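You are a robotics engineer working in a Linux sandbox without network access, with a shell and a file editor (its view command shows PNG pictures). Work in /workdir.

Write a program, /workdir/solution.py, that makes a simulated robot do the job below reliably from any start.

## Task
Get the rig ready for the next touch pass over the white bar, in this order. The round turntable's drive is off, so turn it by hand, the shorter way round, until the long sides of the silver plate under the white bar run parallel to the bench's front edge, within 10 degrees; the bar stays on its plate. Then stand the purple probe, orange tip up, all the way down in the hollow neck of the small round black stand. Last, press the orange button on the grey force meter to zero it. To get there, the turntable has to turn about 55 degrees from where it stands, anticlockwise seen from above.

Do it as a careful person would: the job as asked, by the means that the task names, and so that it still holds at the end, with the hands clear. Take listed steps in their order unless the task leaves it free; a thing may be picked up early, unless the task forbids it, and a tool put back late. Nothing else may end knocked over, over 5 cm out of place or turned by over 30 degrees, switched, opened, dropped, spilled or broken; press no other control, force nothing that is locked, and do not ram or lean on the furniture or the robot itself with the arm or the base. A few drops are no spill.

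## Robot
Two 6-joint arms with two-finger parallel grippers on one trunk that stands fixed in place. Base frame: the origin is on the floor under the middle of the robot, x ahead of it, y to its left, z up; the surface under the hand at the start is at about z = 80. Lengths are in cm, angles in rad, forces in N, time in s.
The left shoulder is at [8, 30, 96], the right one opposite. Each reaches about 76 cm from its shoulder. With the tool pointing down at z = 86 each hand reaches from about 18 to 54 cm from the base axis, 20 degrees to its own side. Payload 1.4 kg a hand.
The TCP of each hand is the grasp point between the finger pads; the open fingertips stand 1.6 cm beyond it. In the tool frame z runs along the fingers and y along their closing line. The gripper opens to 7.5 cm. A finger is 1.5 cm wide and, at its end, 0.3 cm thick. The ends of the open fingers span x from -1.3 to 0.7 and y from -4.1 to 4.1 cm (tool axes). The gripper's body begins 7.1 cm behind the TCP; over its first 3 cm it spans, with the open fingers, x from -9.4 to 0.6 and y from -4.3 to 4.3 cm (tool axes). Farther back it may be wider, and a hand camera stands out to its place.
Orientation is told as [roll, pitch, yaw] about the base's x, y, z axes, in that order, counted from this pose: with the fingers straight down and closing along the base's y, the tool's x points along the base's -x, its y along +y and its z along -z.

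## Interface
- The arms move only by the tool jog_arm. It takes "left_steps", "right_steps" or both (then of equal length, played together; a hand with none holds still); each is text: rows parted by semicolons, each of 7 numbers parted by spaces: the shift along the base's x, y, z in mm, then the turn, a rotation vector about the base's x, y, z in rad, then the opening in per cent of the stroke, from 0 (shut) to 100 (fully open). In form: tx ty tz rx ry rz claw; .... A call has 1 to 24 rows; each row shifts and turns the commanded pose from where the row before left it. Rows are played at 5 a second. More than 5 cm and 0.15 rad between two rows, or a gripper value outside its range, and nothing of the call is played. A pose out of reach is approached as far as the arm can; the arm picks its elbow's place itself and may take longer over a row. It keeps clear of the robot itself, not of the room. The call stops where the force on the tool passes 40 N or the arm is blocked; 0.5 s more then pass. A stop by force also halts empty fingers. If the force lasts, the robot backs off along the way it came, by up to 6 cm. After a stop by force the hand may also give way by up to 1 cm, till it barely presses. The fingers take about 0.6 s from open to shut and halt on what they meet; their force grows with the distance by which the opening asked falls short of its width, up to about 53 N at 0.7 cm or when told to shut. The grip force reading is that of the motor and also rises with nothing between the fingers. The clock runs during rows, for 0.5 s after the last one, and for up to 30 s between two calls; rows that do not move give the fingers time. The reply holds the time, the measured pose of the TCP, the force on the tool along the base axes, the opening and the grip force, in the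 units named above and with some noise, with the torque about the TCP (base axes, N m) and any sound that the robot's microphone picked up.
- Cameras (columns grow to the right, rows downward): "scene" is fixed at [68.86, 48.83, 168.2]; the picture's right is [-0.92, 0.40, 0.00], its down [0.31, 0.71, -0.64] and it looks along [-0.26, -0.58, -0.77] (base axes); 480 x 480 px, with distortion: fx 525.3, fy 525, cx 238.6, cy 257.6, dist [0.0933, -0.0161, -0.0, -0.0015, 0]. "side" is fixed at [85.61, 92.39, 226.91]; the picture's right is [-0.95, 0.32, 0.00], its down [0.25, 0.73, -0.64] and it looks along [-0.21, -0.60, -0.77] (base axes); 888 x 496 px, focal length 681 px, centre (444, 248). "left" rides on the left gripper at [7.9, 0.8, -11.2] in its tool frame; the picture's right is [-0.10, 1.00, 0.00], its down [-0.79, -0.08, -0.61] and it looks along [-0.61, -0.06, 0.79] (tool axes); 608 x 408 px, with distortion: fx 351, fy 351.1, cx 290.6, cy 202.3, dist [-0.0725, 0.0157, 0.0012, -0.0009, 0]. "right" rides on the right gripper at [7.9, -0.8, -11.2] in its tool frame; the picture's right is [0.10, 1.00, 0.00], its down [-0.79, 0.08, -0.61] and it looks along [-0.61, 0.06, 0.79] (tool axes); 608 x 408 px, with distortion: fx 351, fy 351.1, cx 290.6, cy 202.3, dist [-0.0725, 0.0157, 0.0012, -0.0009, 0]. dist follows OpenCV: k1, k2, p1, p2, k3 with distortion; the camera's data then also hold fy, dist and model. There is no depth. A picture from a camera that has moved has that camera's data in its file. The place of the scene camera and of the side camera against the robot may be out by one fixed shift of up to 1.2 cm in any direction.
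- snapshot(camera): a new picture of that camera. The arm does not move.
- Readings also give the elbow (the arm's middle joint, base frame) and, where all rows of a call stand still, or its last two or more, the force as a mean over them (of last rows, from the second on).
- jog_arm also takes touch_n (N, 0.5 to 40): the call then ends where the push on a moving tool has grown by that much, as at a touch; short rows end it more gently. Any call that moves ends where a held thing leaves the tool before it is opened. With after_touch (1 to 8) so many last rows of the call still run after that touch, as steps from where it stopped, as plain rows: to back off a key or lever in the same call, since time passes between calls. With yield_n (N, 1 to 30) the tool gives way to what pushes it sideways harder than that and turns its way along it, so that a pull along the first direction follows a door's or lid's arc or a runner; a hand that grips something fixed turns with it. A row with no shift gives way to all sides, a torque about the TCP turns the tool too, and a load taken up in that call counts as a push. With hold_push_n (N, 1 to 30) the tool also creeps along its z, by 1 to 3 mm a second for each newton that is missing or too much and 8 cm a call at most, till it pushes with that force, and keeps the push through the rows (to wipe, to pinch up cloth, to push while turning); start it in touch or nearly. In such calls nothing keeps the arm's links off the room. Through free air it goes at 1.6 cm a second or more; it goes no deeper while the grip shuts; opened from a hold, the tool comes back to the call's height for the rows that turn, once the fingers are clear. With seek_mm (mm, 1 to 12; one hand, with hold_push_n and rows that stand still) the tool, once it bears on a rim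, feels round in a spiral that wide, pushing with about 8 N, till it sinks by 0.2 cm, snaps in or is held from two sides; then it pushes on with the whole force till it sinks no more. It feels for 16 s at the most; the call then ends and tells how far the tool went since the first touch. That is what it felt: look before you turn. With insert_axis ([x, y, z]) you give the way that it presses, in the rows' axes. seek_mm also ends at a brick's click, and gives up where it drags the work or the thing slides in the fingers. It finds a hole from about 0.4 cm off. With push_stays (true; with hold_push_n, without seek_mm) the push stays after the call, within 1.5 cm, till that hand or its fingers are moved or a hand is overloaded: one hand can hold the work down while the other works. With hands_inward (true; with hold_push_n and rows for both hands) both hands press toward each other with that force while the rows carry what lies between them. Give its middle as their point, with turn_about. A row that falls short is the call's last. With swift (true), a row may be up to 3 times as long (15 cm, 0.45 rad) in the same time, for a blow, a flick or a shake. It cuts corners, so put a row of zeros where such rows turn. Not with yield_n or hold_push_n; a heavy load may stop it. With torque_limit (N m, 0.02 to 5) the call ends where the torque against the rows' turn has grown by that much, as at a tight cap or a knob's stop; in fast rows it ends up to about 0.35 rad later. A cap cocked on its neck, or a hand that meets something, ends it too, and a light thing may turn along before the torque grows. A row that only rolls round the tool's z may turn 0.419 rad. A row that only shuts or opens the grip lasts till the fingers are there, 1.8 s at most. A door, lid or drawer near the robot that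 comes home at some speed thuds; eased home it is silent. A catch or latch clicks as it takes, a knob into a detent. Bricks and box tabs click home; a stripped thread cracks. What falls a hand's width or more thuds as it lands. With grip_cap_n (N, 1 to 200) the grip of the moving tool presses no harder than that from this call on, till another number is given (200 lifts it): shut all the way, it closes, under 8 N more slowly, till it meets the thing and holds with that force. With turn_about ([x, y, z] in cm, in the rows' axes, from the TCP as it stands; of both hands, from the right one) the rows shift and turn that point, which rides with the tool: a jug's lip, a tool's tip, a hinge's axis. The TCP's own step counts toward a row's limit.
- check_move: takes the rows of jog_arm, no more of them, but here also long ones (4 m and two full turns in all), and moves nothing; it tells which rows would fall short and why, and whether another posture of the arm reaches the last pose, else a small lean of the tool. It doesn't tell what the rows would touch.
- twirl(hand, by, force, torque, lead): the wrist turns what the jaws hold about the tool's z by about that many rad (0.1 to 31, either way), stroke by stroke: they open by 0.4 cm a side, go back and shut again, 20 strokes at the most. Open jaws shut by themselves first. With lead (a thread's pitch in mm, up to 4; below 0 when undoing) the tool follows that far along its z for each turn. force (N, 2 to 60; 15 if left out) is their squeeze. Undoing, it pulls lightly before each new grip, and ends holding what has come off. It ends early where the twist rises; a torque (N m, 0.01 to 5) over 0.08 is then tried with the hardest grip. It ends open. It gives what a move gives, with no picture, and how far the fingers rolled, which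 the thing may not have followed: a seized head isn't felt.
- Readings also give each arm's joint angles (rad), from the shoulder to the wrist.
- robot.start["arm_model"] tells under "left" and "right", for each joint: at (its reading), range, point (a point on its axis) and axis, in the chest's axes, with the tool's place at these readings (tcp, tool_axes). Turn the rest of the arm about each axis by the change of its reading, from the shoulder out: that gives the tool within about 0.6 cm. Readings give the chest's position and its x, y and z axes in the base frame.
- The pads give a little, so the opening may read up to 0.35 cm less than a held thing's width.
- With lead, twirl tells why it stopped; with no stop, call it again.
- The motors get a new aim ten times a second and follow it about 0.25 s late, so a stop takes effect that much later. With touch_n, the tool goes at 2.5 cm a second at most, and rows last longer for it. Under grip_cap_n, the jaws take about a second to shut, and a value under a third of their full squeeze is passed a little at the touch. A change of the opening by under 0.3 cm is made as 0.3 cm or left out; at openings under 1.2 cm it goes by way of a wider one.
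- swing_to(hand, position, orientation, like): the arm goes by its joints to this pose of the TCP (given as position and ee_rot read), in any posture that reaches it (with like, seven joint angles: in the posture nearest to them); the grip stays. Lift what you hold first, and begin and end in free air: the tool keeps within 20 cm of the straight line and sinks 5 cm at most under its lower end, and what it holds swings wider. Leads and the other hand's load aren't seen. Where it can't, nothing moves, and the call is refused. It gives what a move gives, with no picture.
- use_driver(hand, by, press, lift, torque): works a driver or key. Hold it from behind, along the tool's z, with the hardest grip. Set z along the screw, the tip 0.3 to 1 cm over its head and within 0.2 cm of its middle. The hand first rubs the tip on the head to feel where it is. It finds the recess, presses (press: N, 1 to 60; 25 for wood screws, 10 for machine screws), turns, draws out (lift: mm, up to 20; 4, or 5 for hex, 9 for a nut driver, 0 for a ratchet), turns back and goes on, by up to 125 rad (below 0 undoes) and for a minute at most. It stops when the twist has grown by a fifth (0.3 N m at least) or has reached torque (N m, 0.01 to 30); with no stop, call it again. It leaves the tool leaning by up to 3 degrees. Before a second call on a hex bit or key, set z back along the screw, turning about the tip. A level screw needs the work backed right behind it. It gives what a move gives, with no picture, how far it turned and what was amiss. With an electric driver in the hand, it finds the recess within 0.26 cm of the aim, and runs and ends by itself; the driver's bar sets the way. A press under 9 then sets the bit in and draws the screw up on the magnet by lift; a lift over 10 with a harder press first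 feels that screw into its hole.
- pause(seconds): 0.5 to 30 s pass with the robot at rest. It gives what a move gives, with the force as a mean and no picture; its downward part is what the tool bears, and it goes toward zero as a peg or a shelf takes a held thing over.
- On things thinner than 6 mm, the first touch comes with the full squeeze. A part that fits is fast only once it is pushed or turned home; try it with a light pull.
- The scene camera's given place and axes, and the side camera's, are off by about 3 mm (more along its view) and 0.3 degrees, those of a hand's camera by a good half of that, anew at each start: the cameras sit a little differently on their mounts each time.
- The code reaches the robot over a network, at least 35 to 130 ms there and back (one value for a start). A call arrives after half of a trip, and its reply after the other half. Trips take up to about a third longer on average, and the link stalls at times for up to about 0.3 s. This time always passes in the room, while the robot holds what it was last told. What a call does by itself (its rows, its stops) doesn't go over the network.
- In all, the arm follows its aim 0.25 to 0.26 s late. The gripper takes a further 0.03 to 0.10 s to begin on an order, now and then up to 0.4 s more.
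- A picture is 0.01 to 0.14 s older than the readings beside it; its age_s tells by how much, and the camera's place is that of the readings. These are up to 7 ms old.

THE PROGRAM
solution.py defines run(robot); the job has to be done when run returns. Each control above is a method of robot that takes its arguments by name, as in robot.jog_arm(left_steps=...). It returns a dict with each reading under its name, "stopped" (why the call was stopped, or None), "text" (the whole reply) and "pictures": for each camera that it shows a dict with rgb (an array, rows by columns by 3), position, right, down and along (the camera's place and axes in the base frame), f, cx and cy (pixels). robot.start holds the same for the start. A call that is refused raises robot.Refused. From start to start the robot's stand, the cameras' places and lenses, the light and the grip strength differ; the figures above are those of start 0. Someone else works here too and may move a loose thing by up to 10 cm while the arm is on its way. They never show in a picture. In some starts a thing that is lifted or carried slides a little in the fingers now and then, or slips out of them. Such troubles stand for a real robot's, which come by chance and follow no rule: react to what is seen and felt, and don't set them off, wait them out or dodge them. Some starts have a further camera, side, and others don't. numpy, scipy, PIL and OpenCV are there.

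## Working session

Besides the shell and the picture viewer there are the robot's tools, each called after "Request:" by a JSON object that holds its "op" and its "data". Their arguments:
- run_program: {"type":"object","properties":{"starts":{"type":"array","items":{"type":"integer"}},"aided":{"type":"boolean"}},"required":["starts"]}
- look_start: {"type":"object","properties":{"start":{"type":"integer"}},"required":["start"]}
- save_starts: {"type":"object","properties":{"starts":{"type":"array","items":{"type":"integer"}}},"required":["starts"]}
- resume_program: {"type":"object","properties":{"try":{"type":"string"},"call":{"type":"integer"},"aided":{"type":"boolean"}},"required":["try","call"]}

Start 0 reads:
t: 0.0
left_position: [39.96, 30.31, 88.53]
left_ee_rot: [0.007, -0.011, 0.0]
left_contact_force: [0.5, 0.6, -0.2]
left_wrist_torque: [0.03, -0.01, 0.0]
left_width: 7.5
left_finger_force: 0.0
left_joint angles: [-0.005, 0.466, 0.0, 1.627, 1.038, 1.578, -0.003]
left_elbow: [19.91, 30.11, 119.59]
right_position: [39.77, -29.75, 88.44]
right_ee_rot: [0.007, -0.001, 0.01]
right_contact_force: [-0.2, 0.2, 0.1]
right_wrist_torque: [-0.01, 0.0, 0.0]
right_width: 7.5
right_finger_force: 0.0
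right_joint angles: [0.003, 0.468, 0.0, 1.627, 1.044, 1.564, -0.005]
right_elbow: [19.9, -29.9, 119.59]
chest position: [0.01, -0.01, 96.01]
chest axes: [[1.0, 0.0, 0.0], [0.0, 1.0, 0.0], [0.0, 0.0, 1.0]]
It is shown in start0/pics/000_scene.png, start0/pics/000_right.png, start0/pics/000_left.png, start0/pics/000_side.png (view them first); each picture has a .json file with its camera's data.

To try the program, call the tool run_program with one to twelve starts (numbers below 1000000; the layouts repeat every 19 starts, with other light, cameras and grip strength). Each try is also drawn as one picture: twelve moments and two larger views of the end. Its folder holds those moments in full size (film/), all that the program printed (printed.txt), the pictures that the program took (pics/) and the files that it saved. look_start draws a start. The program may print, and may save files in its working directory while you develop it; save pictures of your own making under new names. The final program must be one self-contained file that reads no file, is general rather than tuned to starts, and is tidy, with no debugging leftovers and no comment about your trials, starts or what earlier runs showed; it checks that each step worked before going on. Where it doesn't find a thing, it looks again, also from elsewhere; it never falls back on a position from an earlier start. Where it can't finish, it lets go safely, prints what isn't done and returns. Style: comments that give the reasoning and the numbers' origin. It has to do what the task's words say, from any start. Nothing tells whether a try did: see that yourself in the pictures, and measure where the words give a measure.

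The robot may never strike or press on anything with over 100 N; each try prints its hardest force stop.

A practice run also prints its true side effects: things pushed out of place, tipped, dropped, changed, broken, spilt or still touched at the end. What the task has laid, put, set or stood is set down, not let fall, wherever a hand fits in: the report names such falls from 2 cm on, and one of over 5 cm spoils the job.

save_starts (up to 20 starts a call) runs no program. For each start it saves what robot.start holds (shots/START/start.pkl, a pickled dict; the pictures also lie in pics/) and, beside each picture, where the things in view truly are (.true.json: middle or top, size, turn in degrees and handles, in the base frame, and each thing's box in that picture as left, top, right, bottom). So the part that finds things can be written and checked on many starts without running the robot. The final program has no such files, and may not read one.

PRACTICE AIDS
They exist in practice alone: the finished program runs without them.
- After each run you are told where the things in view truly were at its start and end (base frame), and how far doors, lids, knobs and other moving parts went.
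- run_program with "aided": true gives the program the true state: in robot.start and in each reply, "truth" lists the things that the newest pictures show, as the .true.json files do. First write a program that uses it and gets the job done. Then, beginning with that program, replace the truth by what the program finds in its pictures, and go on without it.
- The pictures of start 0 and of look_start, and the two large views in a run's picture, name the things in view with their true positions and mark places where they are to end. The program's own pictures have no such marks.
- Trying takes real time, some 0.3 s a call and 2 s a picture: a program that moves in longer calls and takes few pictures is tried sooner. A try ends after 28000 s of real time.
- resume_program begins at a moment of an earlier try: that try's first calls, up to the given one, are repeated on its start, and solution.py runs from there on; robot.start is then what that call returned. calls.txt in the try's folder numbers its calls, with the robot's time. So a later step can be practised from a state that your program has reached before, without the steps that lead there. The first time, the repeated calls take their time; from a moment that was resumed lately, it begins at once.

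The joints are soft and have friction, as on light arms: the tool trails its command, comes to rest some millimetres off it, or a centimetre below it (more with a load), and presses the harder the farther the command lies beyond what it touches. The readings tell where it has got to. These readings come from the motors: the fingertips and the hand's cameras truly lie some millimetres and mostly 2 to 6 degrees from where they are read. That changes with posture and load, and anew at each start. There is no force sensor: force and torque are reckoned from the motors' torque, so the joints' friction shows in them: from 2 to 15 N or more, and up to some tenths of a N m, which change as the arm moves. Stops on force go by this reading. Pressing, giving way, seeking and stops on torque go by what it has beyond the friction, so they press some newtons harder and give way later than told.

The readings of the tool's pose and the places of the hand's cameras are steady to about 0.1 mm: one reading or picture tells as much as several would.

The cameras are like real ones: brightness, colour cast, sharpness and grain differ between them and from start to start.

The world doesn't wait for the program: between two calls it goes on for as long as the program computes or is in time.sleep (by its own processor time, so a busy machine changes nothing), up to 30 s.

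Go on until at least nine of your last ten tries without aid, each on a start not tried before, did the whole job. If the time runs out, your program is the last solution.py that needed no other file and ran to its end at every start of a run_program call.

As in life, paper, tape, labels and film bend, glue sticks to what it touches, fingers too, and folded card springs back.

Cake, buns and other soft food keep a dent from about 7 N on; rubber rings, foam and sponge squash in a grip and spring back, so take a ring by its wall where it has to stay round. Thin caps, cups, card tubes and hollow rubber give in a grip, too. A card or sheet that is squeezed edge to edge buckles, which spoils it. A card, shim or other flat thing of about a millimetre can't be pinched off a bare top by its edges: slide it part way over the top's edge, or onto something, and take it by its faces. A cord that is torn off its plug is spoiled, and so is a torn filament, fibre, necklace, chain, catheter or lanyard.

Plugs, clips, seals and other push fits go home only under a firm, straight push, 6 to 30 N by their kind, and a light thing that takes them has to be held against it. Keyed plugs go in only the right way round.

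```bash
cd /workdir; ls -laR . | head -50; for f in start0/pics/*.json; do echo $f; cat $f; echo; done; nproc; free -g; python3 -c "import cv2, scipy, numpy, sys; print(cv2.__version__, scipy.__version__, numpy.__version__, sys.version)"
```

```text
.:
total 16
drwxr-xr-x  4 agent agent 4096 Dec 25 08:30 .
drwxr-xr-x 22 root  root  4096 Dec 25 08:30 ..
drwxr-xr-x  2 agent agent 4096 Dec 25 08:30 pics
drwxr-xr-x  3 agent agent 4096 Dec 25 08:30 start0

./pics:
total 8
drwxr-xr-x 2 agent agent 4096 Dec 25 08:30 .
drwxr-xr-x 4 agent agent 4096 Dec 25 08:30 ..

./start0:
total 12
drwxr-xr-x 3 agent agent 4096 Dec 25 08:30 .
drwxr-xr-x 4 agent agent 4096 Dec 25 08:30 ..
drwxr-xr-x 2 agent agent 4096 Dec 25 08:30 pics

./start0/pics:
total 1572
drwxr-xr-x 2 agent agent   4096 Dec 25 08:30 .
drwxr-xr-x 3 agent agent   4096 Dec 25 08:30 ..
-rw-r--r-- 1 agent agent    271 Jan  1  1970 000_left.json
-rw-r--r-- 1 agent agent 294150 Jan  1  1970 000_left.png
-rw-r--r-- 1 agent agent    272 Jan  1  1970 000_right.json
-rw-r--r-- 1 agent agent 281692 Jan  1  1970 000_right.png
-rw-r--r-- 1 agent agent    271 Jan  1  1970 000_scene.json
-rw-r--r-- 1 agent agent 324201 Jan  1  1970 000_scene.png
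-rw-r--r-- 1 agent agent    196 Jan  1  1970 000_side.json
-rw-r--r-- 1 agent agent 678710 Jan  1  1970 000_side.png
start0/pics/000_left.json
{"position": [31.96, 31.02, 99.7], "right": [0.0972, 0.9953, 0.007], "down": [0.7804, -0.0806, 0.62], "along": [0.6176, -0.0547, -0.7846], "f": 351.0, "cx": 290.6, "cy": 202.3, "fy": 351.1, "dist": [-0.0725, 0.0157, 0.0012, -0.0009, 0], "model": "radial", "age_s": 0.025}
start0/pics/000_right.json
{"position": [31.92, -30.64, 99.7], "right": [-0.1064, 0.9943, 0.0062], "down": [0.785, 0.0802, 0.6143], "along": [0.6102, 0.0702, -0.789], "f": 351.0, "cx": 290.6, "cy": 202.3, "fy": 351.1, "dist": [-0.0725, 0.0157, 0.0012, -0.0009, 0], "model": "radial", "age_s": 0.043}
start0/pics/000_scene.json
{"position": [68.86, 48.83, 168.2], "right": [-0.9162, 0.4008, 0.0], "down": [0.309, 0.7062, -0.6371], "along": [-0.2553, -0.5836, -0.7708], "f": 525.3, "cx": 238.6, "cy": 257.6, "fy": 525.0, "dist": [0.0933, -0.0161, -0.0, -0.0015, 0], "model": "radial", "age_s": 0.112}
start0/pics/000_side.json
{"position": [85.61, 92.39, 226.91], "right": [-0.9458, 0.3248, 0.0], "down": [0.2505, 0.7293, -0.6367], "along": [-0.2068, -0.6022, -0.7711], "f": 681.4, "cx": 444.0, "cy": 248.0, "age_s": 0.062}
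2
               total        used        free      shared  buff/cache   available
Mem:               3           0           3           0           0           3
Swap:              0           0           0
4.12.0 1.16.1 2.3.5 3.13.15 (main, Aug  5 2026, 12:25:43) [GCC 15.3.0]
```

View /workdir/start0/pics/000_scene.png

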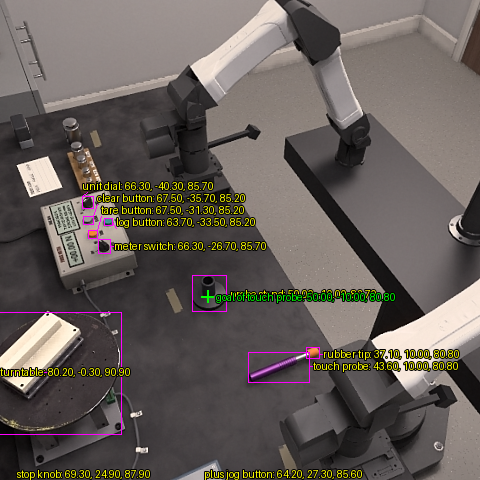

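View /workdir/start0/pics/000_right.png

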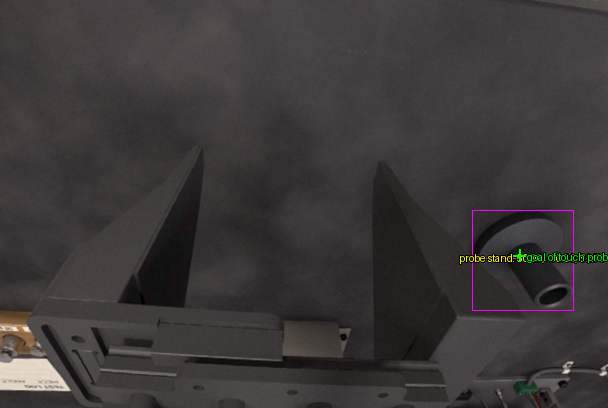

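View /workdir/start0/pics/000_left.png

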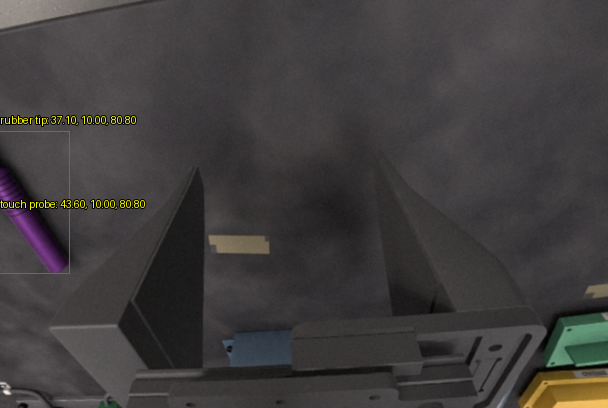

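View /workdir/start0/pics/000_side.png

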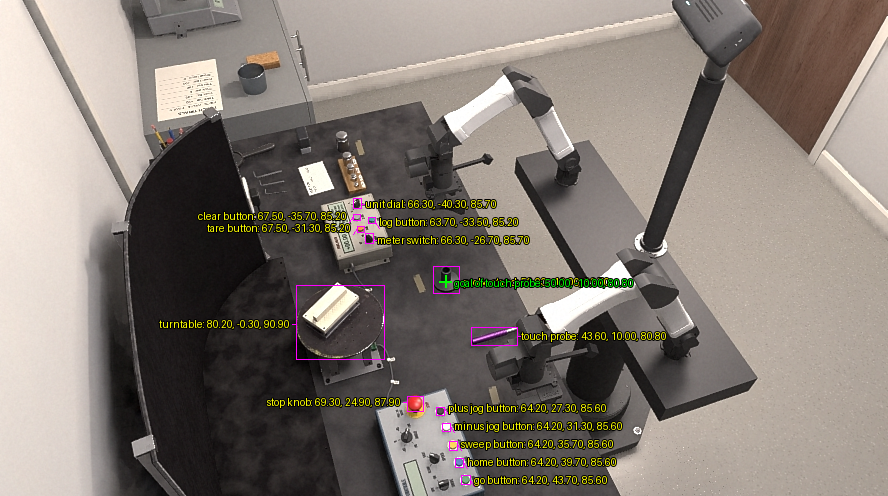

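Request:
{"op": "save_starts", "data": {"starts": [0,1,2,3,4,5,6,7,8,9,10,11,12,13,14,15,16,17,18]}}

```text
shots/0: start.pkl, pics/000_scene.true.json, pics/000_right.true.json, pics/000_left.true.json, pics/000_side.true.json
shots/1: start.pkl, pics/000_scene.true.json, pics/000_right.true.json, pics/000_left.true.json, pics/000_side.true.json
shots/2: start.pkl, pics/000_scene.true.json, pics/000_right.true.json, pics/000_left.true.json, pics/000_side.true.json
shots/3: start.pkl, pics/000_scene.true.json, pics/000_right.true.json, pics/000_left.true.json, pics/000_side.true.json
shots/4: start.pkl, pics/000_scene.true.json, pics/000_right.true.json, pics/000_left.true.json, pics/000_side.true.json
shots/5: start.pkl, pics/000_scene.true.json, pics/000_right.true.json, pics/000_left.true.json, pics/000_side.true.json
shots/6: start.pkl, pics/000_scene.true.json, pics/000_right.true.json, pics/000_left.true.json, pics/000_side.true.json
shots/7: start.pkl, pics/000_scene.true.json, pics/000_right.true.json, pics/000_left.true.json, pics/000_side.true.json
shots/8: start.pkl, pics/000_scene.true.json, pics/000_right.true.json, pics/000_left.true.json, pics/000_side.true.json
shots/9: start.pkl, pics/000_scene.true.json, pics/000_right.true.json, pics/000_left.true.json, pics/000_side.true.json
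shots/10: start.pkl, pics/000_scene.true.json, pics/000_right.true.json, pics/000_left.true.json, pics/000_side.true.json
shots/11: start.pkl, pics/000_scene.true.json, pics/000_right.true.json, pics/000_left.true.json, pics/000_side.true.json
shots/12: start.pkl, pics/000_scene.true.json, pics/000_right.true.json, pics/000_left.true.json, pics/000_side.true.json
shots/13: start.pkl, pics/000_scene.true.json, pics/000_right.true.json, pics/000_left.true.json, pics/000_side.true.json
shots/14: start.pkl, pics/000_scene.true.json, pics/000_right.true.json, pics/000_left.true.json, pics/000_side.true.json
shots/15: start.pkl, pics/000_scene.true.json, pics/000_right.true.json, pics/000_left.true.json, pics/000_side.true.json
shots/16: start.pkl, pics/000_scene.true.json, pics/000_right.true.json, pics/000_left.true.json, pics/000_side.true.json
shots/17: start.pkl, pics/000_scene.true.json, pics/000_right.true.json, pics/000_left.true.json, pics/000_side.true.json
shots/18: start.pkl, pics/000_scene.true.json, pics/000_right.true.json, pics/000_left.true.json, pics/000_side.true.json
```

```bash
cd /workdir; ls -R shots/0 shots/1; cat shots/0/pics/000_side.true.json; echo; python3 -c "
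import pickle
s=pickle.load(open('shots/0/start.pkl','rb'))
for k,v in s.items():
    if k=='pictures':
        for c,p in v.items():
            print(c,{a:(b if a!='rgb' else b.shape) for a,b in p.items()})
    else: print(k,repr(v))
"
```

```text
shots/0:
pics
start.pkl

shots/0/pics:
000_left.json
000_left.png
000_left.true.json
000_right.json
000_right.png
000_right.true.json
000_scene.json
000_scene.png
000_scene.true.json
000_side.json
000_side.png
000_side.true.json

shots/1:
pics
start.pkl

shots/1/pics:
000_left.json
000_left.png
000_left.true.json
000_right.json
000_right.png
000_right.true.json
000_scene.json
000_scene.png
000_scene.true.json
000_side.json
000_side.png
000_side.true.json
{"time_s": 0.0, "things": [{"name": "turntable", "centre": [80.2, -0.3, 90.9], "handles": [[74.3, 8.2, 90.7]], "moves": "turns", "axis": [0.0, 0.0, 1.0], "pivot": [80.0, 0.0, 91.0], "now": 35.0, "shut_open": [0.0, 90.0], "box": [296, 285, 384, 359]}, {"name": "touch probe", "centre": [43.6, 10.0, 80.8], "size": [1.6, 1.6, 12.8], "yaw": -90.0, "tilt": 90, "foot_top_z": [80.0, 81.6], "box": [471, 327, 517, 345]}, {"name": "probe stand well", "top": [50.0, -10.0, 80.8], "size": [2.0, 2.0], "yaw": -90.0}, {"name": "tare button", "centre": [67.5, -31.3, 85.2], "handles": [[67.5, -31.3, 85.6]], "moves": "slides", "axis": [0.0, 0.0, -1.0], "now": -0.0, "shut_open": [0.0, 0.4], "box": [357, 226, 364, 232]}, {"name": "rubber tip", "centre": [37.1, 10.0, 80.8], "size": [1.6, 1.6, 2.2], "yaw": -90.0, "tilt": 90, "foot_top_z": [80.0, 81.6]}, {"name": "probe stand", "centre": [50.0, -10.0, 82.7], "size": [6.8, 6.8, 5.5], "yaw": -90.0, "tilt": 0, "foot_top_z": [80.0, 85.5], "box": [433, 266, 459, 293]}, {"name": "minus jog button", "centre": [64.2, 31.3, 85.6], "handles": [[64.2, 31.3, 86.0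]], "moves": "slides", "axis": [0.0, 0.0, -1.0], "now": -0.0, "shut_open": [0.0, 0.4], "box": [442, 423, 450, 431]}, {"name": "log button", "centre": [63.7, -33.5, 85.2], "handles": [[63.7, -33.5, 85.6]], "moves": "slides", "axis": [0.0, 0.0, -1.0], "now": -0.0, "shut_open": [0.0, 0.4], "box": [368, 217, 375, 223]}, {"name": "plus jog button", "centre": [64.2, 27.3, 85.6], "handles": [[64.2, 27.3, 86.0]], "moves": "slides", "axis": [0.0, 0.0, -1.0], "now": -0.0, "shut_open": [0.0, 0.4], "box": [436, 407, 444, 415]}, {"name": "sweep button", "centre": [64.2, 35.7, 85.6], "handles": [[64.2, 35.7, 86.0]], "moves": "slides", "axis": [0.0, 0.0, -1.0], "now": -0.0, "shut_open": [0.0, 0.4], "box": [449, 441, 457, 450]}, {"name": "home button", "centre": [64.2, 39.7, 85.6], "handles": [[64.2, 39.7, 86.0]], "moves": "slides", "axis": [0.0, 0.0, -1.0], "now": -0.0, "shut_open": [0.0, 0.4], "box": [455, 458, 463, 467]}, {"name": "meter switch", "centre": [66.3, -26.7, 85.7], "handles": [[66.3, -26.7, 86.2]], "moves": "turns", "axis": [0.0, 0.0, -1.0], "pivot": [66.3, -26.7, 84.8], "now": 60.0, "shut_open": [0.0, 60.0], "box": [365, 233, 373, 243]}, {"name": "go button", "centre": [64.2, 43.7, 85.6], "handles": [[64.2, 43.7, 86.0]], "moves": "slides", "axis": [0.0, 0.0, -1.0], "now": -0.0, "shut_open": [0.0, 0.4], "box": [461, 475, 470, 484]}, {"name": "clear button", "centre": [67.5, -35.7, 85.2], "handles": [[67.5, -35.7, 85.6]], "moves": "slides", "axis": [0.0, 0.0, -1.0], "now": -0.0, "shut_open": [0.0, 0.4], "box": [353, 214, 360, 220]}, {"name": "unit dial", "centre": [66.3, -40.3, 85.7], "handles": [[66.3, -40.3, 86.2]], "moves": "turns", "axis": [0.0, 0.0, -1.0], "pivot": [66.3, -40.3, 84.8], "now": -40.0, "shut_open": [-40.0, 40.0], "box": [353, 198, 361, 208]}, {"name": "stop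 knob", "centre": [69.3, 24.9, 87.9], "handles": [[69.3, 24.9, 88.3]], "moves": "slides", "axis": [0.0, 0.0, -1.0], "now": 0.0, "shut_open": [0.0, 0.8], "box": [407, 396, 423, 411]}]}
stopped None
text 't: 0.0\nleft_position: [39.96, 30.31, 88.53]\nleft_ee_rot: [0.007, -0.011, 0.0]\nleft_contact_force: [0.5, 0.6, -0.2]\nleft_wrist_torque: [0.03, -0.01, 0.0]\nleft_width: 7.5\nleft_finger_force: 0.0\nleft_joint angles: [-0.005, 0.466, 0.0, 1.627, 1.038, 1.578, -0.003]\nleft_elbow: [19.91, 30.11, 119.59]\nright_position: [39.77, -29.75, 88.44]\nright_ee_rot: [0.007, -0.001, 0.01]\nright_contact_force: [-0.2, 0.2, 0.1]\nright_wrist_torque: [-0.01, 0.0, 0.0]\nright_width: 7.5\nright_finger_force: 0.0\nright_joint angles: [0.003, 0.468, 0.0, 1.627, 1.044, 1.564, -0.005]\nright_elbow: [19.9, -29.9, 119.59]\nchest position: [0.01, -0.01, 96.01]\nchest axes: [[1.0, 0.0, 0.0], [0.0, 1.0, 0.0], [0.0, 0.0, 1.0]]'
t 0.0
left_position [39.96, 30.31, 88.53]
left_ee_rot [0.007, -0.011, 0.0]
left_contact_force [0.5, 0.6, -0.2]
left_wrist_torque [0.03, -0.01, 0.0]
left_width 7.5
left_finger_force 0.0
left_joint angles [-0.005, 0.466, 0.0, 1.627, 1.038, 1.578, -0.003]
left_elbow [19.91, 30.11, 119.59]
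right_position [39.77, -29.75, 88.44]
right_ee_rot [0.007, -0.001, 0.01]
right_contact_force [-0.2, 0.2, 0.1]
right_wrist_torque [-0.01, 0.0, 0.0]
right_width 7.5
right_finger_force 0.0
right_joint angles [0.003, 0.468, 0.0, 1.627, 1.044, 1.564, -0.005]
right_elbow [19.9, -29.9, 119.59]
chest position [0.01, -0.01, 96.01]
chest axes [[1.0, 0.0, 0.0], [0.0, 1.0, 0.0], [0.0, 0.0, 1.0]]
scene {'position': array([ 68.86,  48.83, 168.2 ]), 'right': array([-0.9162,  0.4008,  0.    ]), 'down': array([ 0.309 ,  0.7062, -0.6371]), 'along': array([-0.2553, -0.5836, -0.7708]), 'f': 525.3, 'cx': 238.6, 'cy': 257.6, 'fy': 525.0, 'dist': array([ 0.0933, -0.0161, -0.    , -0.0015,  0.    ]), 'model': 'radial', 'age_s': 0.112, 'rgb': (480, 480, 3)}
right {'position': array([ 31.92, -30.64,  99.7 ]), 'right': array([-0.1064,  0.9943,  0.0062]), 'down': array([0.785 , 0.0802, 0.6143]), 'along': array([ 0.6102,  0.0702, -0.789 ]), 'f': 351.0, 'cx': 290.6, 'cy': 202.3, 'fy': 351.1, 'dist': array([-0.0725,  0.0157,  0.0012, -0.0009,  0.    ]), 'model': 'radial', 'age_s': 0.043, 'rgb': (408, 608, 3)}
left {'position': array([31.96, 31.02, 99.7 ]), 'right': array([0.0972, 0.9953, 0.007 ]), 'down': array([ 0.7804, -0.0806,  0.62  ]), 'along': array([ 0.6176, -0.0547, -0.7846]), 'f': 351.0, 'cx': 290.6, 'cy': 202.3, 'fy': 351.1, 'dist': array([-0.0725,  0.0157,  0.0012, -0.0009,  0.    ]), 'model': 'radial', 'age_s': 0.025, 'rgb': (408, 608, 3)}
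side {'position': array([ 85.61,  92.39, 226.91]), 'right': array([-0.9458,  0.3248,  0.    ]), 'down': array([ 0.2505,  0.7293, -0.6367]), 'along': array([-0.2068, -0.6022, -0.7711]), 'f': 681.4, 'cx': 444.0, 'cy': 248.0, 'age_s': 0.062, 'rgb': (496, 888, 3)}
arm_model {'left': {'at': [-0.00506, 0.46548, 0.0, 1.62612, 1.03882, 1.57795, -0.00436], 'range': [[-2.58309, 3.01942], [-1.53589, 2.05949], [0.0, 0.0], [0.03491, 3.05433], [-1.53589, 1.53589], [0.03491, 3.10669], [-2.05949, 2.05949]], 'point': [[6.0, 30.0, -4.09], [8.0, 30.01, 0.0], [8.0, 30.01, 0.0], [19.85, 30.07, 23.59], [44.09, 30.19, 16.6], [48.12, 30.22, 9.25], [44.21, 30.22, 5.67]], 'axis': [[0.0, 0.0, -1.0], [-0.0051, 1.0, 0.0], [0.0, 0.0, 0.0], [-0.0051, 1.0, 0.0], [-0.0051, 1.0, 0.0], [0.9999, 0.0051, 0.011], [-0.011, -0.0073, 0.9999]], 'slides': [False, False, False, False, False, False, False], 'tcp': [39.95, 30.31, -7.47], 'tool_axes': [[-0.9999, -0.0008, -0.011], [-0.0009, 1.0, 0.0073], [0.011, 0.0073, -0.9999]]}, 'right': {'at': [0.00436, 0.4681, 0.0, 1.62734, 1.04371, 1.56312, -0.00541], 'range': [[-2.58309, 3.01942], [-1.53589, 2.05949], [0.0, 0.0], [0.03491, 3.05433], [-1.53589, 1.53589], [0.03491, 3.10669], [-2.05949, 2.05949]], 'point': [[6.0, -30.0, -4.09], [8.0, -29.99, 0.0], [8.0, -29.99, 0.0], [19.91, -29.94, 23.56], [44.12, -29.83, 16.48], [48.09, -29.82, 9.09], [44.15, -29.81, 5.55]], 'axis': [[0.0, 0.0, 1.0], [-0.0043, 1.0, 0.0], [0.0, 0.0, 0.0], [-0.0043, 1.0, 0.0], [-0.0043, 1.0, 0.0], [-1.0, -0.0043, -0.0025], [0.0025, 0.0078, -1.0]], 'slides': [False, False, False, False, False, False, False], 'tcp': [39.78, -29.75, -7.56], 'tool_axes': [[-1.0, -0.0097, -0.0025], [-0.0097, 0.9999, 0.0078], [0.0025, 0.0078, -1.0]]}}
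```

```bash
cd /workdir; cat > summ.py <<'E'
import json,pickle,glob,sys
import numpy as np
ids=sorted(int(p.split('/')[1]) for p in glob.glob('shots/*'))
for i in ids:
    s=pickle.load(open(f'shots/{i}/start.pkl','rb'))
    T={}
    for f in glob.glob(f'shots/{i}/pics/*.true.json'):
        for t in json.load(open(f))['things']: T[t['name']]=t
    tt=T.get('turntable',{})
    print(i,list(s['pictures']), 'L',s['left_position'],'R',s['right_position'])
    print('   tt',{k:v for k,v in tt.items() if k not in('box','name','moves','axis')})
    for n in ['touch probe','rubber tip','probe stand','probe stand well','tare button','clear button','log button','meter switch','stop knob']:
        t=T.get(n)
        if t: print('   ',n,t.get('centre',t.get('top')),t.get('size',''),t.get('yaw',''))
    p=s['pictures']['scene']; print('    scene',p['position'],p['along'],p['f'])
    print('    other',[n for n in T if n not in ['turntable','touch probe','rubber tip','probe stand','probe stand well','tare button','clear button','log button','meter switch','stop knob','unit dial','go button','home button','sweep button','plus jog button','minus jog button']])
E
python3 summ.py
```

```text
0 ['scene', 'right', 'left', 'side'] L [39.96, 30.31, 88.53] R [39.77, -29.75, 88.44]
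   tt {'centre': [80.2, -0.3, 90.9], 'handles': [[74.3, 8.2, 90.7]], 'pivot': [80.0, 0.0, 91.0], 'now': 35.0, 'shut_open': [0.0, 90.0]}
    touch probe [43.6, 10.0, 80.8] [1.6, 1.6, 12.8] -90.0
    rubber tip [37.1, 10.0, 80.8] [1.6, 1.6, 2.2] -90.0
    probe stand [50.0, -10.0, 82.7] [6.8, 6.8, 5.5] -90.0
    probe stand well [50.0, -10.0, 80.8] [2.0, 2.0] -90.0
    tare button [67.5, -31.3, 85.2]  
    clear button [67.5, -35.7, 85.2]  
    log button [63.7, -33.5, 85.2]  
    meter switch [66.3, -26.7, 85.7]  
    stop knob [69.3, 24.9, 87.9]  
    scene [ 68.86  48.83 168.2 ] [-0.2553 -0.5836 -0.7708] 525.3
    other []
1 ['scene', 'right', 'left', 'side'] L [39.71, 30.08, 88.57] R [39.91, -30.04, 88.47]
   tt {'centre': [75.2, 9.7, 90.9], 'handles': [[69.3, 18.2, 90.7]], 'pivot': [75.0, 10.0, 91.0], 'now': 35.0, 'shut_open': [0.0, 90.0]}
    touch probe [38.6, 20.0, 80.8] [1.6, 1.6, 12.8] -90.0
    rubber tip [32.1, 20.0, 80.8] [1.6, 1.6, 2.2] -90.0
    probe stand well [45.0, 0.0, 80.8] [2.0, 2.0] -90.0
    tare button [62.5, -21.3, 85.2]  
    clear button [62.5, -25.7, 85.2]  
    log button [58.7, -23.5, 85.2]  
    meter switch [61.3, -16.7, 85.7]  
    stop knob [64.3, 34.9, 87.9]  
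    scene [  68.74 -114.55  202.75] [-0.1521  0.7304 -0.6658] 674.0
    other ['20 g test weight', '50 g test weight', 'weight block']
2 ['scene', 'right', 'left', 'side'] L [40.05, 30.23, 89.24] R [39.71, -30.29, 88.45]
   tt {'centre': [80.2, 4.7, 90.9], 'handles': [[74.3, 13.2, 90.7]], 'pivot': [80.0, 5.0, 91.0], 'now': 35.0, 'shut_open': [0.0, 90.0]}
    touch probe [43.6, 15.0, 80.8] [1.6, 1.6, 12.8] -90.0
    rubber tip [37.1, 15.0, 80.8] [1.6, 1.6, 2.2] -90.0
    probe stand [50.0, -5.0, 82.7] [6.8, 6.8, 5.5] -90.0
    probe stand well [50.0, -5.0, 80.8] [2.0, 2.0] -90.0
    tare button [67.5, -26.3, 85.2]  
    clear button [67.5, -30.7, 85.2]  
    log button [63.7, -28.5, 85.2]  
    meter switch [66.3, -21.7, 85.7]  
    stop knob [69.3, 29.9, 87.9]  
    scene [ 76.44  56.26 154.73] [-0.3495 -0.6533 -0.6716] 499.7
    other ['20 g test weight']
3 ['scene', 'right', 'left', 'side'] L [39.61, 29.75, 88.51] R [39.61, -29.98, 88.4]
   tt {'centre': [75.2, 4.7, 90.9], 'handles': [[69.3, 13.2, 90.7]], 'pivot': [75.0, 5.0, 91.0], 'now': 35.0, 'shut_open': [0.0, 90.0]}
    touch probe [38.6, 15.0, 80.8] [1.6, 1.6, 12.8] -90.0
    rubber tip [32.1, 15.0, 80.8] [1.6, 1.6, 2.2] -90.0
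    probe stand [45.0, -5.0, 82.7] [6.8, 6.8, 5.5] -90.0
    probe stand well [45.0, -5.0, 80.8] [2.0, 2.0] -90.0
    tare button [62.5, -26.3, 85.2]  
    clear button [62.5, -30.7, 85.2]  
    log button [58.7, -28.5, 85.2]  
    meter switch [61.3, -21.7, 85.7]  
    stop knob [64.3, 29.9, 87.9]  
    scene [ 72.96  45.6  163.34] [-0.3456 -0.5347 -0.7711] 479.8
    other ['20 g test weight', '50 g test weight']
4 ['scene', 'right', 'left', 'side'] L [39.84, 30.18, 88.58] R [39.42, -29.86, 88.46]
   tt {'centre': [80.2, -0.3, 90.9], 'handles': [[74.3, 8.2, 90.7]], 'pivot': [80.0, 0.0, 91.0], 'now': 35.0, 'shut_open': [0.0, 90.0]}
    touch probe [43.6, 10.0, 80.8] [1.6, 1.6, 12.8] -90.0
    rubber tip [37.1, 10.0, 80.8] [1.6, 1.6, 2.2] -90.0
    probe stand [50.0, -10.0, 82.7] [6.8, 6.8, 5.5] -90.0
    probe stand well [50.0, -10.0, 80.8] [2.0, 2.0] -90.0
    tare button [67.5, -31.3, 85.2]  
    clear button [67.5, -35.7, 85.2]  
    log button [63.7, -33.5, 85.2]  
    meter switch [66.3, -26.7, 85.7]  
    stop knob [69.3, 24.9, 87.9]  
    scene [ 88.12  57.78 150.21] [-0.4498 -0.6817 -0.577 ] 531.9
    other []
5 ['scene', 'right', 'left', 'side'] L [39.75, 30.27, 88.53] R [39.75, -30.17, 88.43]
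   tt {'centre': [75.2, 9.7, 90.9], 'handles': [[69.3, 18.2, 90.7]], 'pivot': [75.0, 10.0, 91.0], 'now': 35.0, 'shut_open': [0.0, 90.0]}
    touch probe [38.6, 20.0, 80.8] [1.6, 1.6, 12.8] -90.0
    rubber tip [32.1, 20.0, 80.8] [1.6, 1.6, 2.2] -90.0
    probe stand well [45.0, 0.0, 80.8] [2.0, 2.0] -90.0
    tare button [62.5, -21.3, 85.2]  
    clear button [62.5, -25.7, 85.2]  
    log button [58.7, -23.5, 85.2]  
    meter switch [61.3, -16.7, 85.7]  
    stop knob [64.3, 34.9, 87.9]  
    scene [ 22.19 -40.81 166.18] [ 0.2774  0.5063 -0.8166] 428.5
    other ['20 g test weight', '50 g test weight', 'weight block']
6 ['scene', 'right', 'left', 'side'] L [39.81, 29.96, 88.57] R [39.79, -30.12, 88.44]
   tt {'centre': [80.2, 4.7, 90.9], 'handles': [[74.3, 13.2, 90.7]], 'pivot': [80.0, 5.0, 91.0], 'now': 35.0, 'shut_open': [0.0, 90.0]}
    touch probe [43.6, 15.0, 80.8] [1.6, 1.6, 12.8] -90.0
    rubber tip [37.1, 15.0, 80.8] [1.6, 1.6, 2.2] -90.0
    probe stand [50.0, -5.0, 82.7] [6.8, 6.8, 5.5] -90.0
    probe stand well [50.0, -5.0, 80.8] [2.0, 2.0] -90.0
    tare button [67.5, -26.3, 85.2]  
    clear button [67.5, -30.7, 85.2]  
    log button [63.7, -28.5, 85.2]  
    meter switch [66.3, -21.7, 85.7]  
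    stop knob [69.3, 29.9, 87.9]  
    scene [ 71.76  50.72 161.88] [-0.295  -0.5899 -0.7517] 490.9
    other ['20 g test weight']
7 ['scene', 'right', 'left', 'side'] L [39.67, 30.27, 88.5] R [39.7, -30.0, 88.42]
   tt {'centre': [75.2, 4.7, 90.9], 'handles': [[69.3, 13.2, 90.7]], 'pivot': [75.0, 5.0, 91.0], 'now': 35.0, 'shut_open': [0.0, 90.0]}
    touch probe [38.6, 15.0, 80.8] [1.6, 1.6, 12.8] -90.0
    rubber tip [32.1, 15.0, 80.8] [1.6, 1.6, 2.2] -90.0
    probe stand [45.0, -5.0, 82.7] [6.8, 6.8, 5.5] -90.0
    probe stand well [45.0, -5.0, 80.8] [2.0, 2.0] -90.0
    tare button [62.5, -26.3, 85.2]  
    clear button [62.5, -30.7, 85.2]  
    log button [58.7, -28.5, 85.2]  
    meter switch [61.3, -21.7, 85.7]  
    stop knob [64.3, 29.9, 87.9]  
    scene [ 35.59 -53.3  162.95] [ 0.1302  0.6405 -0.7568] 485.4
    other []
8 ['scene', 'right', 'left', 'side'] L [39.79, 30.3, 88.58] R [39.81, -29.7, 88.43]
   tt {'centre': [80.2, -0.3, 90.9], 'handles': [[74.3, 8.2, 90.7]], 'pivot': [80.0, 0.0, 91.0], 'now': 35.0, 'shut_open': [0.0, 90.0]}
    touch probe [43.6, 10.0, 80.8] [1.6, 1.6, 12.8] -90.0
    rubber tip [37.1, 10.0, 80.8] [1.6, 1.6, 2.2] -90.0
    probe stand [50.0, -10.0, 82.7] [6.8, 6.8, 5.5] -90.0
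    probe stand well [50.0, -10.0, 80.8] [2.0, 2.0] -90.0
    tare button [67.5, -31.3, 85.2]  
    clear button [67.5, -35.7, 85.2]  
    log button [63.7, -33.5, 85.2]  
    meter switch [66.3, -26.7, 85.7]  
    stop knob [69.3, 24.9, 87.9]  
    scene [ 68.42  50.89 166.79] [-0.254  -0.6065 -0.7534] 531.7
    other []
9 ['scene', 'right', 'left', 'side'] L [39.79, 30.07, 88.58] R [39.86, -30.29, 88.47]
   tt {'centre': [75.2, 9.7, 90.9], 'handles': [[69.3, 18.2, 90.7]], 'pivot': [75.0, 10.0, 91.0], 'now': 35.0, 'shut_open': [0.0, 90.0]}
    touch probe [38.6, 20.0, 80.8] [1.6, 1.6, 12.8] -90.0
    rubber tip [32.1, 20.0, 80.8] [1.6, 1.6, 2.2] -90.0
    probe stand well [45.0, 0.0, 80.8] [2.0, 2.0] -90.0
    tare button [62.5, -21.3, 85.2]  
    clear button [62.5, -25.7, 85.2]  
    log button [58.7, -23.5, 85.2]  
    meter switch [61.3, -16.7, 85.7]  
    stop knob [64.3, 34.9, 87.9]  
    scene [ 91.85  -6.25 165.91] [-0.5641  0.1338 -0.8148] 463.1
    other ['20 g test weight', '50 g test weight', 'weight block']
10 ['scene', 'right', 'left', 'side'] L [39.76, 30.06, 88.52] R [39.78, -30.28, 88.45]
   tt {'centre': [80.2, 4.7, 90.9], 'handles': [[74.3, 13.2, 90.7]], 'pivot': [80.0, 5.0, 91.0], 'now': 35.0, 'shut_open': [0.0, 90.0]}
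    touch probe [43.6, 15.0, 80.8] [1.6, 1.6, 12.8] -90.0
    rubber tip [37.1, 15.0, 80.8] [1.6, 1.6, 2.2] -90.0
    probe stand [50.0, -5.0, 82.7] [6.8, 6.8, 5.5] -90.0
    probe stand well [50.0, -5.0, 80.8] [2.0, 2.0] -90.0
    tare button [67.5, -26.3, 85.2]  
    clear button [67.5, -30.7, 85.2]  
    log button [63.7, -28.5, 85.2]  
    meter switch [66.3, -21.7, 85.7]  
    stop knob [69.3, 29.9, 87.9]  
    scene [ 92.11  53.63 146.38] [-0.5056 -0.6369 -0.5819] 500.7
    other ['20 g test weight']
11 ['scene', 'right', 'left', 'side'] L [39.79, 30.13, 88.43] R [39.67, -30.05, 88.41]
   tt {'centre': [75.2, 4.7, 90.9], 'handles': [[69.3, 13.2, 90.7]], 'pivot': [75.0, 5.0, 91.0], 'now': 35.0, 'shut_open': [0.0, 90.0]}
    touch probe [38.6, 15.0, 80.8] [1.6, 1.6, 12.8] -90.0
    rubber tip [32.1, 15.0, 80.8] [1.6, 1.6, 2.2] -90.0
    probe stand [45.0, -5.0, 82.7] [6.8, 6.8, 5.5] -90.0
    probe stand well [45.0, -5.0, 80.8] [2.0, 2.0] -90.0
    tare button [62.5, -26.3, 85.2]  
    clear button [62.5, -30.7, 85.2]  
    log button [58.7, -28.5, 85.2]  
    meter switch [61.3, -21.7, 85.7]  
    stop knob [64.3, 29.9, 87.9]  
    scene [ 81.24  53.22 151.98] [-0.4414 -0.6237 -0.6451] 494.9
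    other ['20 g test weight']
12 ['scene', 'right', 'left', 'side'] L [39.31, 30.26, 88.77] R [39.35, -30.31, 88.43]
   tt {'centre': [80.2, 4.7, 90.9], 'handles': [[74.3, 13.2, 90.7]], 'pivot': [80.0, 5.0, 91.0], 'now': 35.0, 'shut_open': [0.0, 90.0]}
    touch probe [43.6, 15.0, 80.8] [1.6, 1.6, 12.8] -90.0
    rubber tip [37.1, 15.0, 80.8] [1.6, 1.6, 2.2] -90.0
    probe stand [50.0, -5.0, 82.7] [6.8, 6.8, 5.5] -90.0
    probe stand well [50.0, -5.0, 80.8] [2.0, 2.0] -90.0
    tare button [67.5, -26.3, 85.2]  
    clear button [67.5, -30.7, 85.2]  
    log button [63.7, -28.5, 85.2]  
    meter switch [66.3, -21.7, 85.7]  
    stop knob [69.3, 29.9, 87.9]  
    scene [ 86.33  54.84 149.93] [-0.4462 -0.6432 -0.6222] 497.5
    other ['20 g test weight']
13 ['scene', 'right', 'left', 'side'] L [39.67, 30.04, 88.51] R [39.69, -30.1, 88.44]
   tt {'centre': [75.2, 4.7, 90.9], 'handles': [[69.3, 13.2, 90.7]], 'pivot': [75.0, 5.0, 91.0], 'now': 35.0, 'shut_open': [0.0, 90.0]}
    touch probe [38.6, 15.0, 80.8] [1.6, 1.6, 12.8] -90.0
    rubber tip [32.1, 15.0, 80.8] [1.6, 1.6, 2.2] -90.0
    probe stand [45.0, -5.0, 82.7] [6.8, 6.8, 5.5] -90.0
    probe stand well [45.0, -5.0, 80.8] [2.0, 2.0] -90.0
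    tare button [62.5, -26.3, 85.2]  
    clear button [62.5, -30.7, 85.2]  
    log button [58.7, -28.5, 85.2]  
    meter switch [61.3, -21.7, 85.7]  
    stop knob [64.3, 29.9, 87.9]  
    scene [ -5.62 170.96 206.02] [ 0.2489 -0.8285 -0.5017] 674.0
    other ['20 g test weight']
14 ['scene', 'right', 'left', 'side'] L [39.91, 30.11, 89.22] R [40.11, -29.98, 88.95]
   tt {'centre': [75.2, 4.7, 90.9], 'handles': [[69.3, 13.2, 90.7]], 'pivot': [75.0, 5.0, 91.0], 'now': 35.0, 'shut_open': [0.0, 90.0]}
    touch probe [38.6, 15.0, 80.8] [1.6, 1.6, 12.8] -90.0
    rubber tip [32.1, 15.0, 80.8] [1.6, 1.6, 2.2] -90.0
    probe stand [45.0, -5.0, 82.7] [6.8, 6.8, 5.5] -90.0
    probe stand well [45.0, -5.0, 80.8] [2.0, 2.0] -90.0
    tare button [62.5, -26.3, 85.2]  
    clear button [62.5, -30.7, 85.2]  
    log button [58.7, -28.5, 85.2]  
    meter switch [61.3, -21.7, 85.7]  
    stop knob [64.3, 29.9, 87.9]  
    scene [ 83.57  52.39 151.31] [-0.4632 -0.6161 -0.6371] 496.1
    other ['20 g test weight']
15 ['scene', 'right', 'left', 'side'] L [39.82, 29.89, 88.55] R [39.83, -29.96, 88.42]
   tt {'centre': [75.2, 4.7, 90.9], 'handles': [[69.3, 13.2, 90.7]], 'pivot': [75.0, 5.0, 91.0], 'now': 35.0, 'shut_open': [0.0, 90.0]}
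    touch probe [38.6, 15.0, 80.8] [1.6, 1.6, 12.8] -90.0
    rubber tip [32.1, 15.0, 80.8] [1.6, 1.6, 2.2] -90.0
    probe stand [45.0, -5.0, 82.7] [6.8, 6.8, 5.5] -90.0
    probe stand well [45.0, -5.0, 80.8] [2.0, 2.0] -90.0
    tare button [62.5, -26.3, 85.2]  
    clear button [62.5, -30.7, 85.2]  
    log button [58.7, -28.5, 85.2]  
    meter switch [61.3, -21.7, 85.7]  
    stop knob [64.3, 29.9, 87.9]  
    scene [ 93.15  50.08 144.45] [-0.565  -0.6057 -0.5603] 503.7
    other ['20 g test weight']
16 ['scene', 'right', 'left', 'side'] L [39.8, 30.31, 88.52] R [39.93, -30.31, 88.44]
   tt {'centre': [75.2, 4.7, 90.9], 'handles': [[69.3, 13.2, 90.7]], 'pivot': [75.0, 5.0, 91.0], 'now': 35.0, 'shut_open': [0.0, 90.0]}
    touch probe [38.6, 15.0, 80.8] [1.6, 1.6, 12.8] -90.0
    rubber tip [32.1, 15.0, 80.8] [1.6, 1.6, 2.2] -90.0
    probe stand [45.0, -5.0, 82.7] [6.8, 6.8, 5.5] -90.0
    probe stand well [45.0, -5.0, 80.8] [2.0, 2.0] -90.0
    tare button [62.5, -26.3, 85.2]  
    clear button [62.5, -30.7, 85.2]  
    log button [58.7, -28.5, 85.2]  
    meter switch [61.3, -21.7, 85.7]  
    stop knob [64.3, 29.9, 87.9]  
    scene [ 24.33 110.63 210.92] [ 0.1275 -0.7066 -0.696 ] 674.0
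    other ['20 g test weight']
17 ['scene', 'right', 'left', 'side'] L [39.71, 29.76, 88.54] R [39.8, -29.98, 88.41]
   tt {'centre': [75.2, 4.7, 90.9], 'handles': [[69.3, 13.2, 90.7]], 'pivot': [75.0, 5.0, 91.0], 'now': 35.0, 'shut_open': [0.0, 90.0]}
    touch probe [38.6, 15.0, 80.8] [1.6, 1.6, 12.8] -90.0
    rubber tip [32.1, 15.0, 80.8] [1.6, 1.6, 2.2] -90.0
    probe stand [45.0, -5.0, 82.7] [6.8, 6.8, 5.5] -90.0
    probe stand well [45.0, -5.0, 80.8] [2.0, 2.0] -90.0
    tare button [62.5, -26.3, 85.2]  
    clear button [62.5, -30.7, 85.2]  
    log button [58.7, -28.5, 85.2]  
    meter switch [61.3, -21.7, 85.7]  
    stop knob [64.3, 29.9, 87.9]  
    scene [ 32.32 -52.91 162.68] [ 0.164   0.6074 -0.7773] 466.4
    other ['20 g test weight']
18 ['scene', 'right', 'left', 'side'] L [39.4, 30.12, 88.63] R [39.74, -29.96, 88.43]
   tt {'centre': [75.2, 4.7, 90.9], 'handles': [[69.3, 13.2, 90.7]], 'pivot': [75.0, 5.0, 91.0], 'now': 35.0, 'shut_open': [0.0, 90.0]}
    touch probe [38.6, 15.0, 80.8] [1.6, 1.6, 12.8] -90.0
    rubber tip [32.1, 15.0, 80.8] [1.6, 1.6, 2.2] -90.0
    probe stand [45.0, -5.0, 82.7] [6.8, 6.8, 5.5] -90.0
    probe stand well [45.0, -5.0, 80.8] [2.0, 2.0] -90.0
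    tare button [62.5, -26.3, 85.2]  
    clear button [62.5, -30.7, 85.2]  
    log button [58.7, -28.5, 85.2]  
    meter switch [61.3, -21.7, 85.7]  
    stop knob [64.3, 29.9, 87.9]  
    scene [ 88.85  56.91 140.94] [-0.5065 -0.6954 -0.5098] 579.4
    other ['20 g test weight']
```

```bash
cd /workdir; mkdir -p v; python3 -c "
from PIL import Image
import glob
for k,ids in enumerate([range(0,6),range(6,12),range(12,18)]):
    im=Image.new('RGB',(480*3,480*2))
    for j,i in enumerate(ids):
        im.paste(Image.open(f'shots/{i}/pics/000_scene.png'),(480*(j%3),480*(j//3)))
    im.save(f'v/scenes{k}.png')
"
```

```text
(no output)
```

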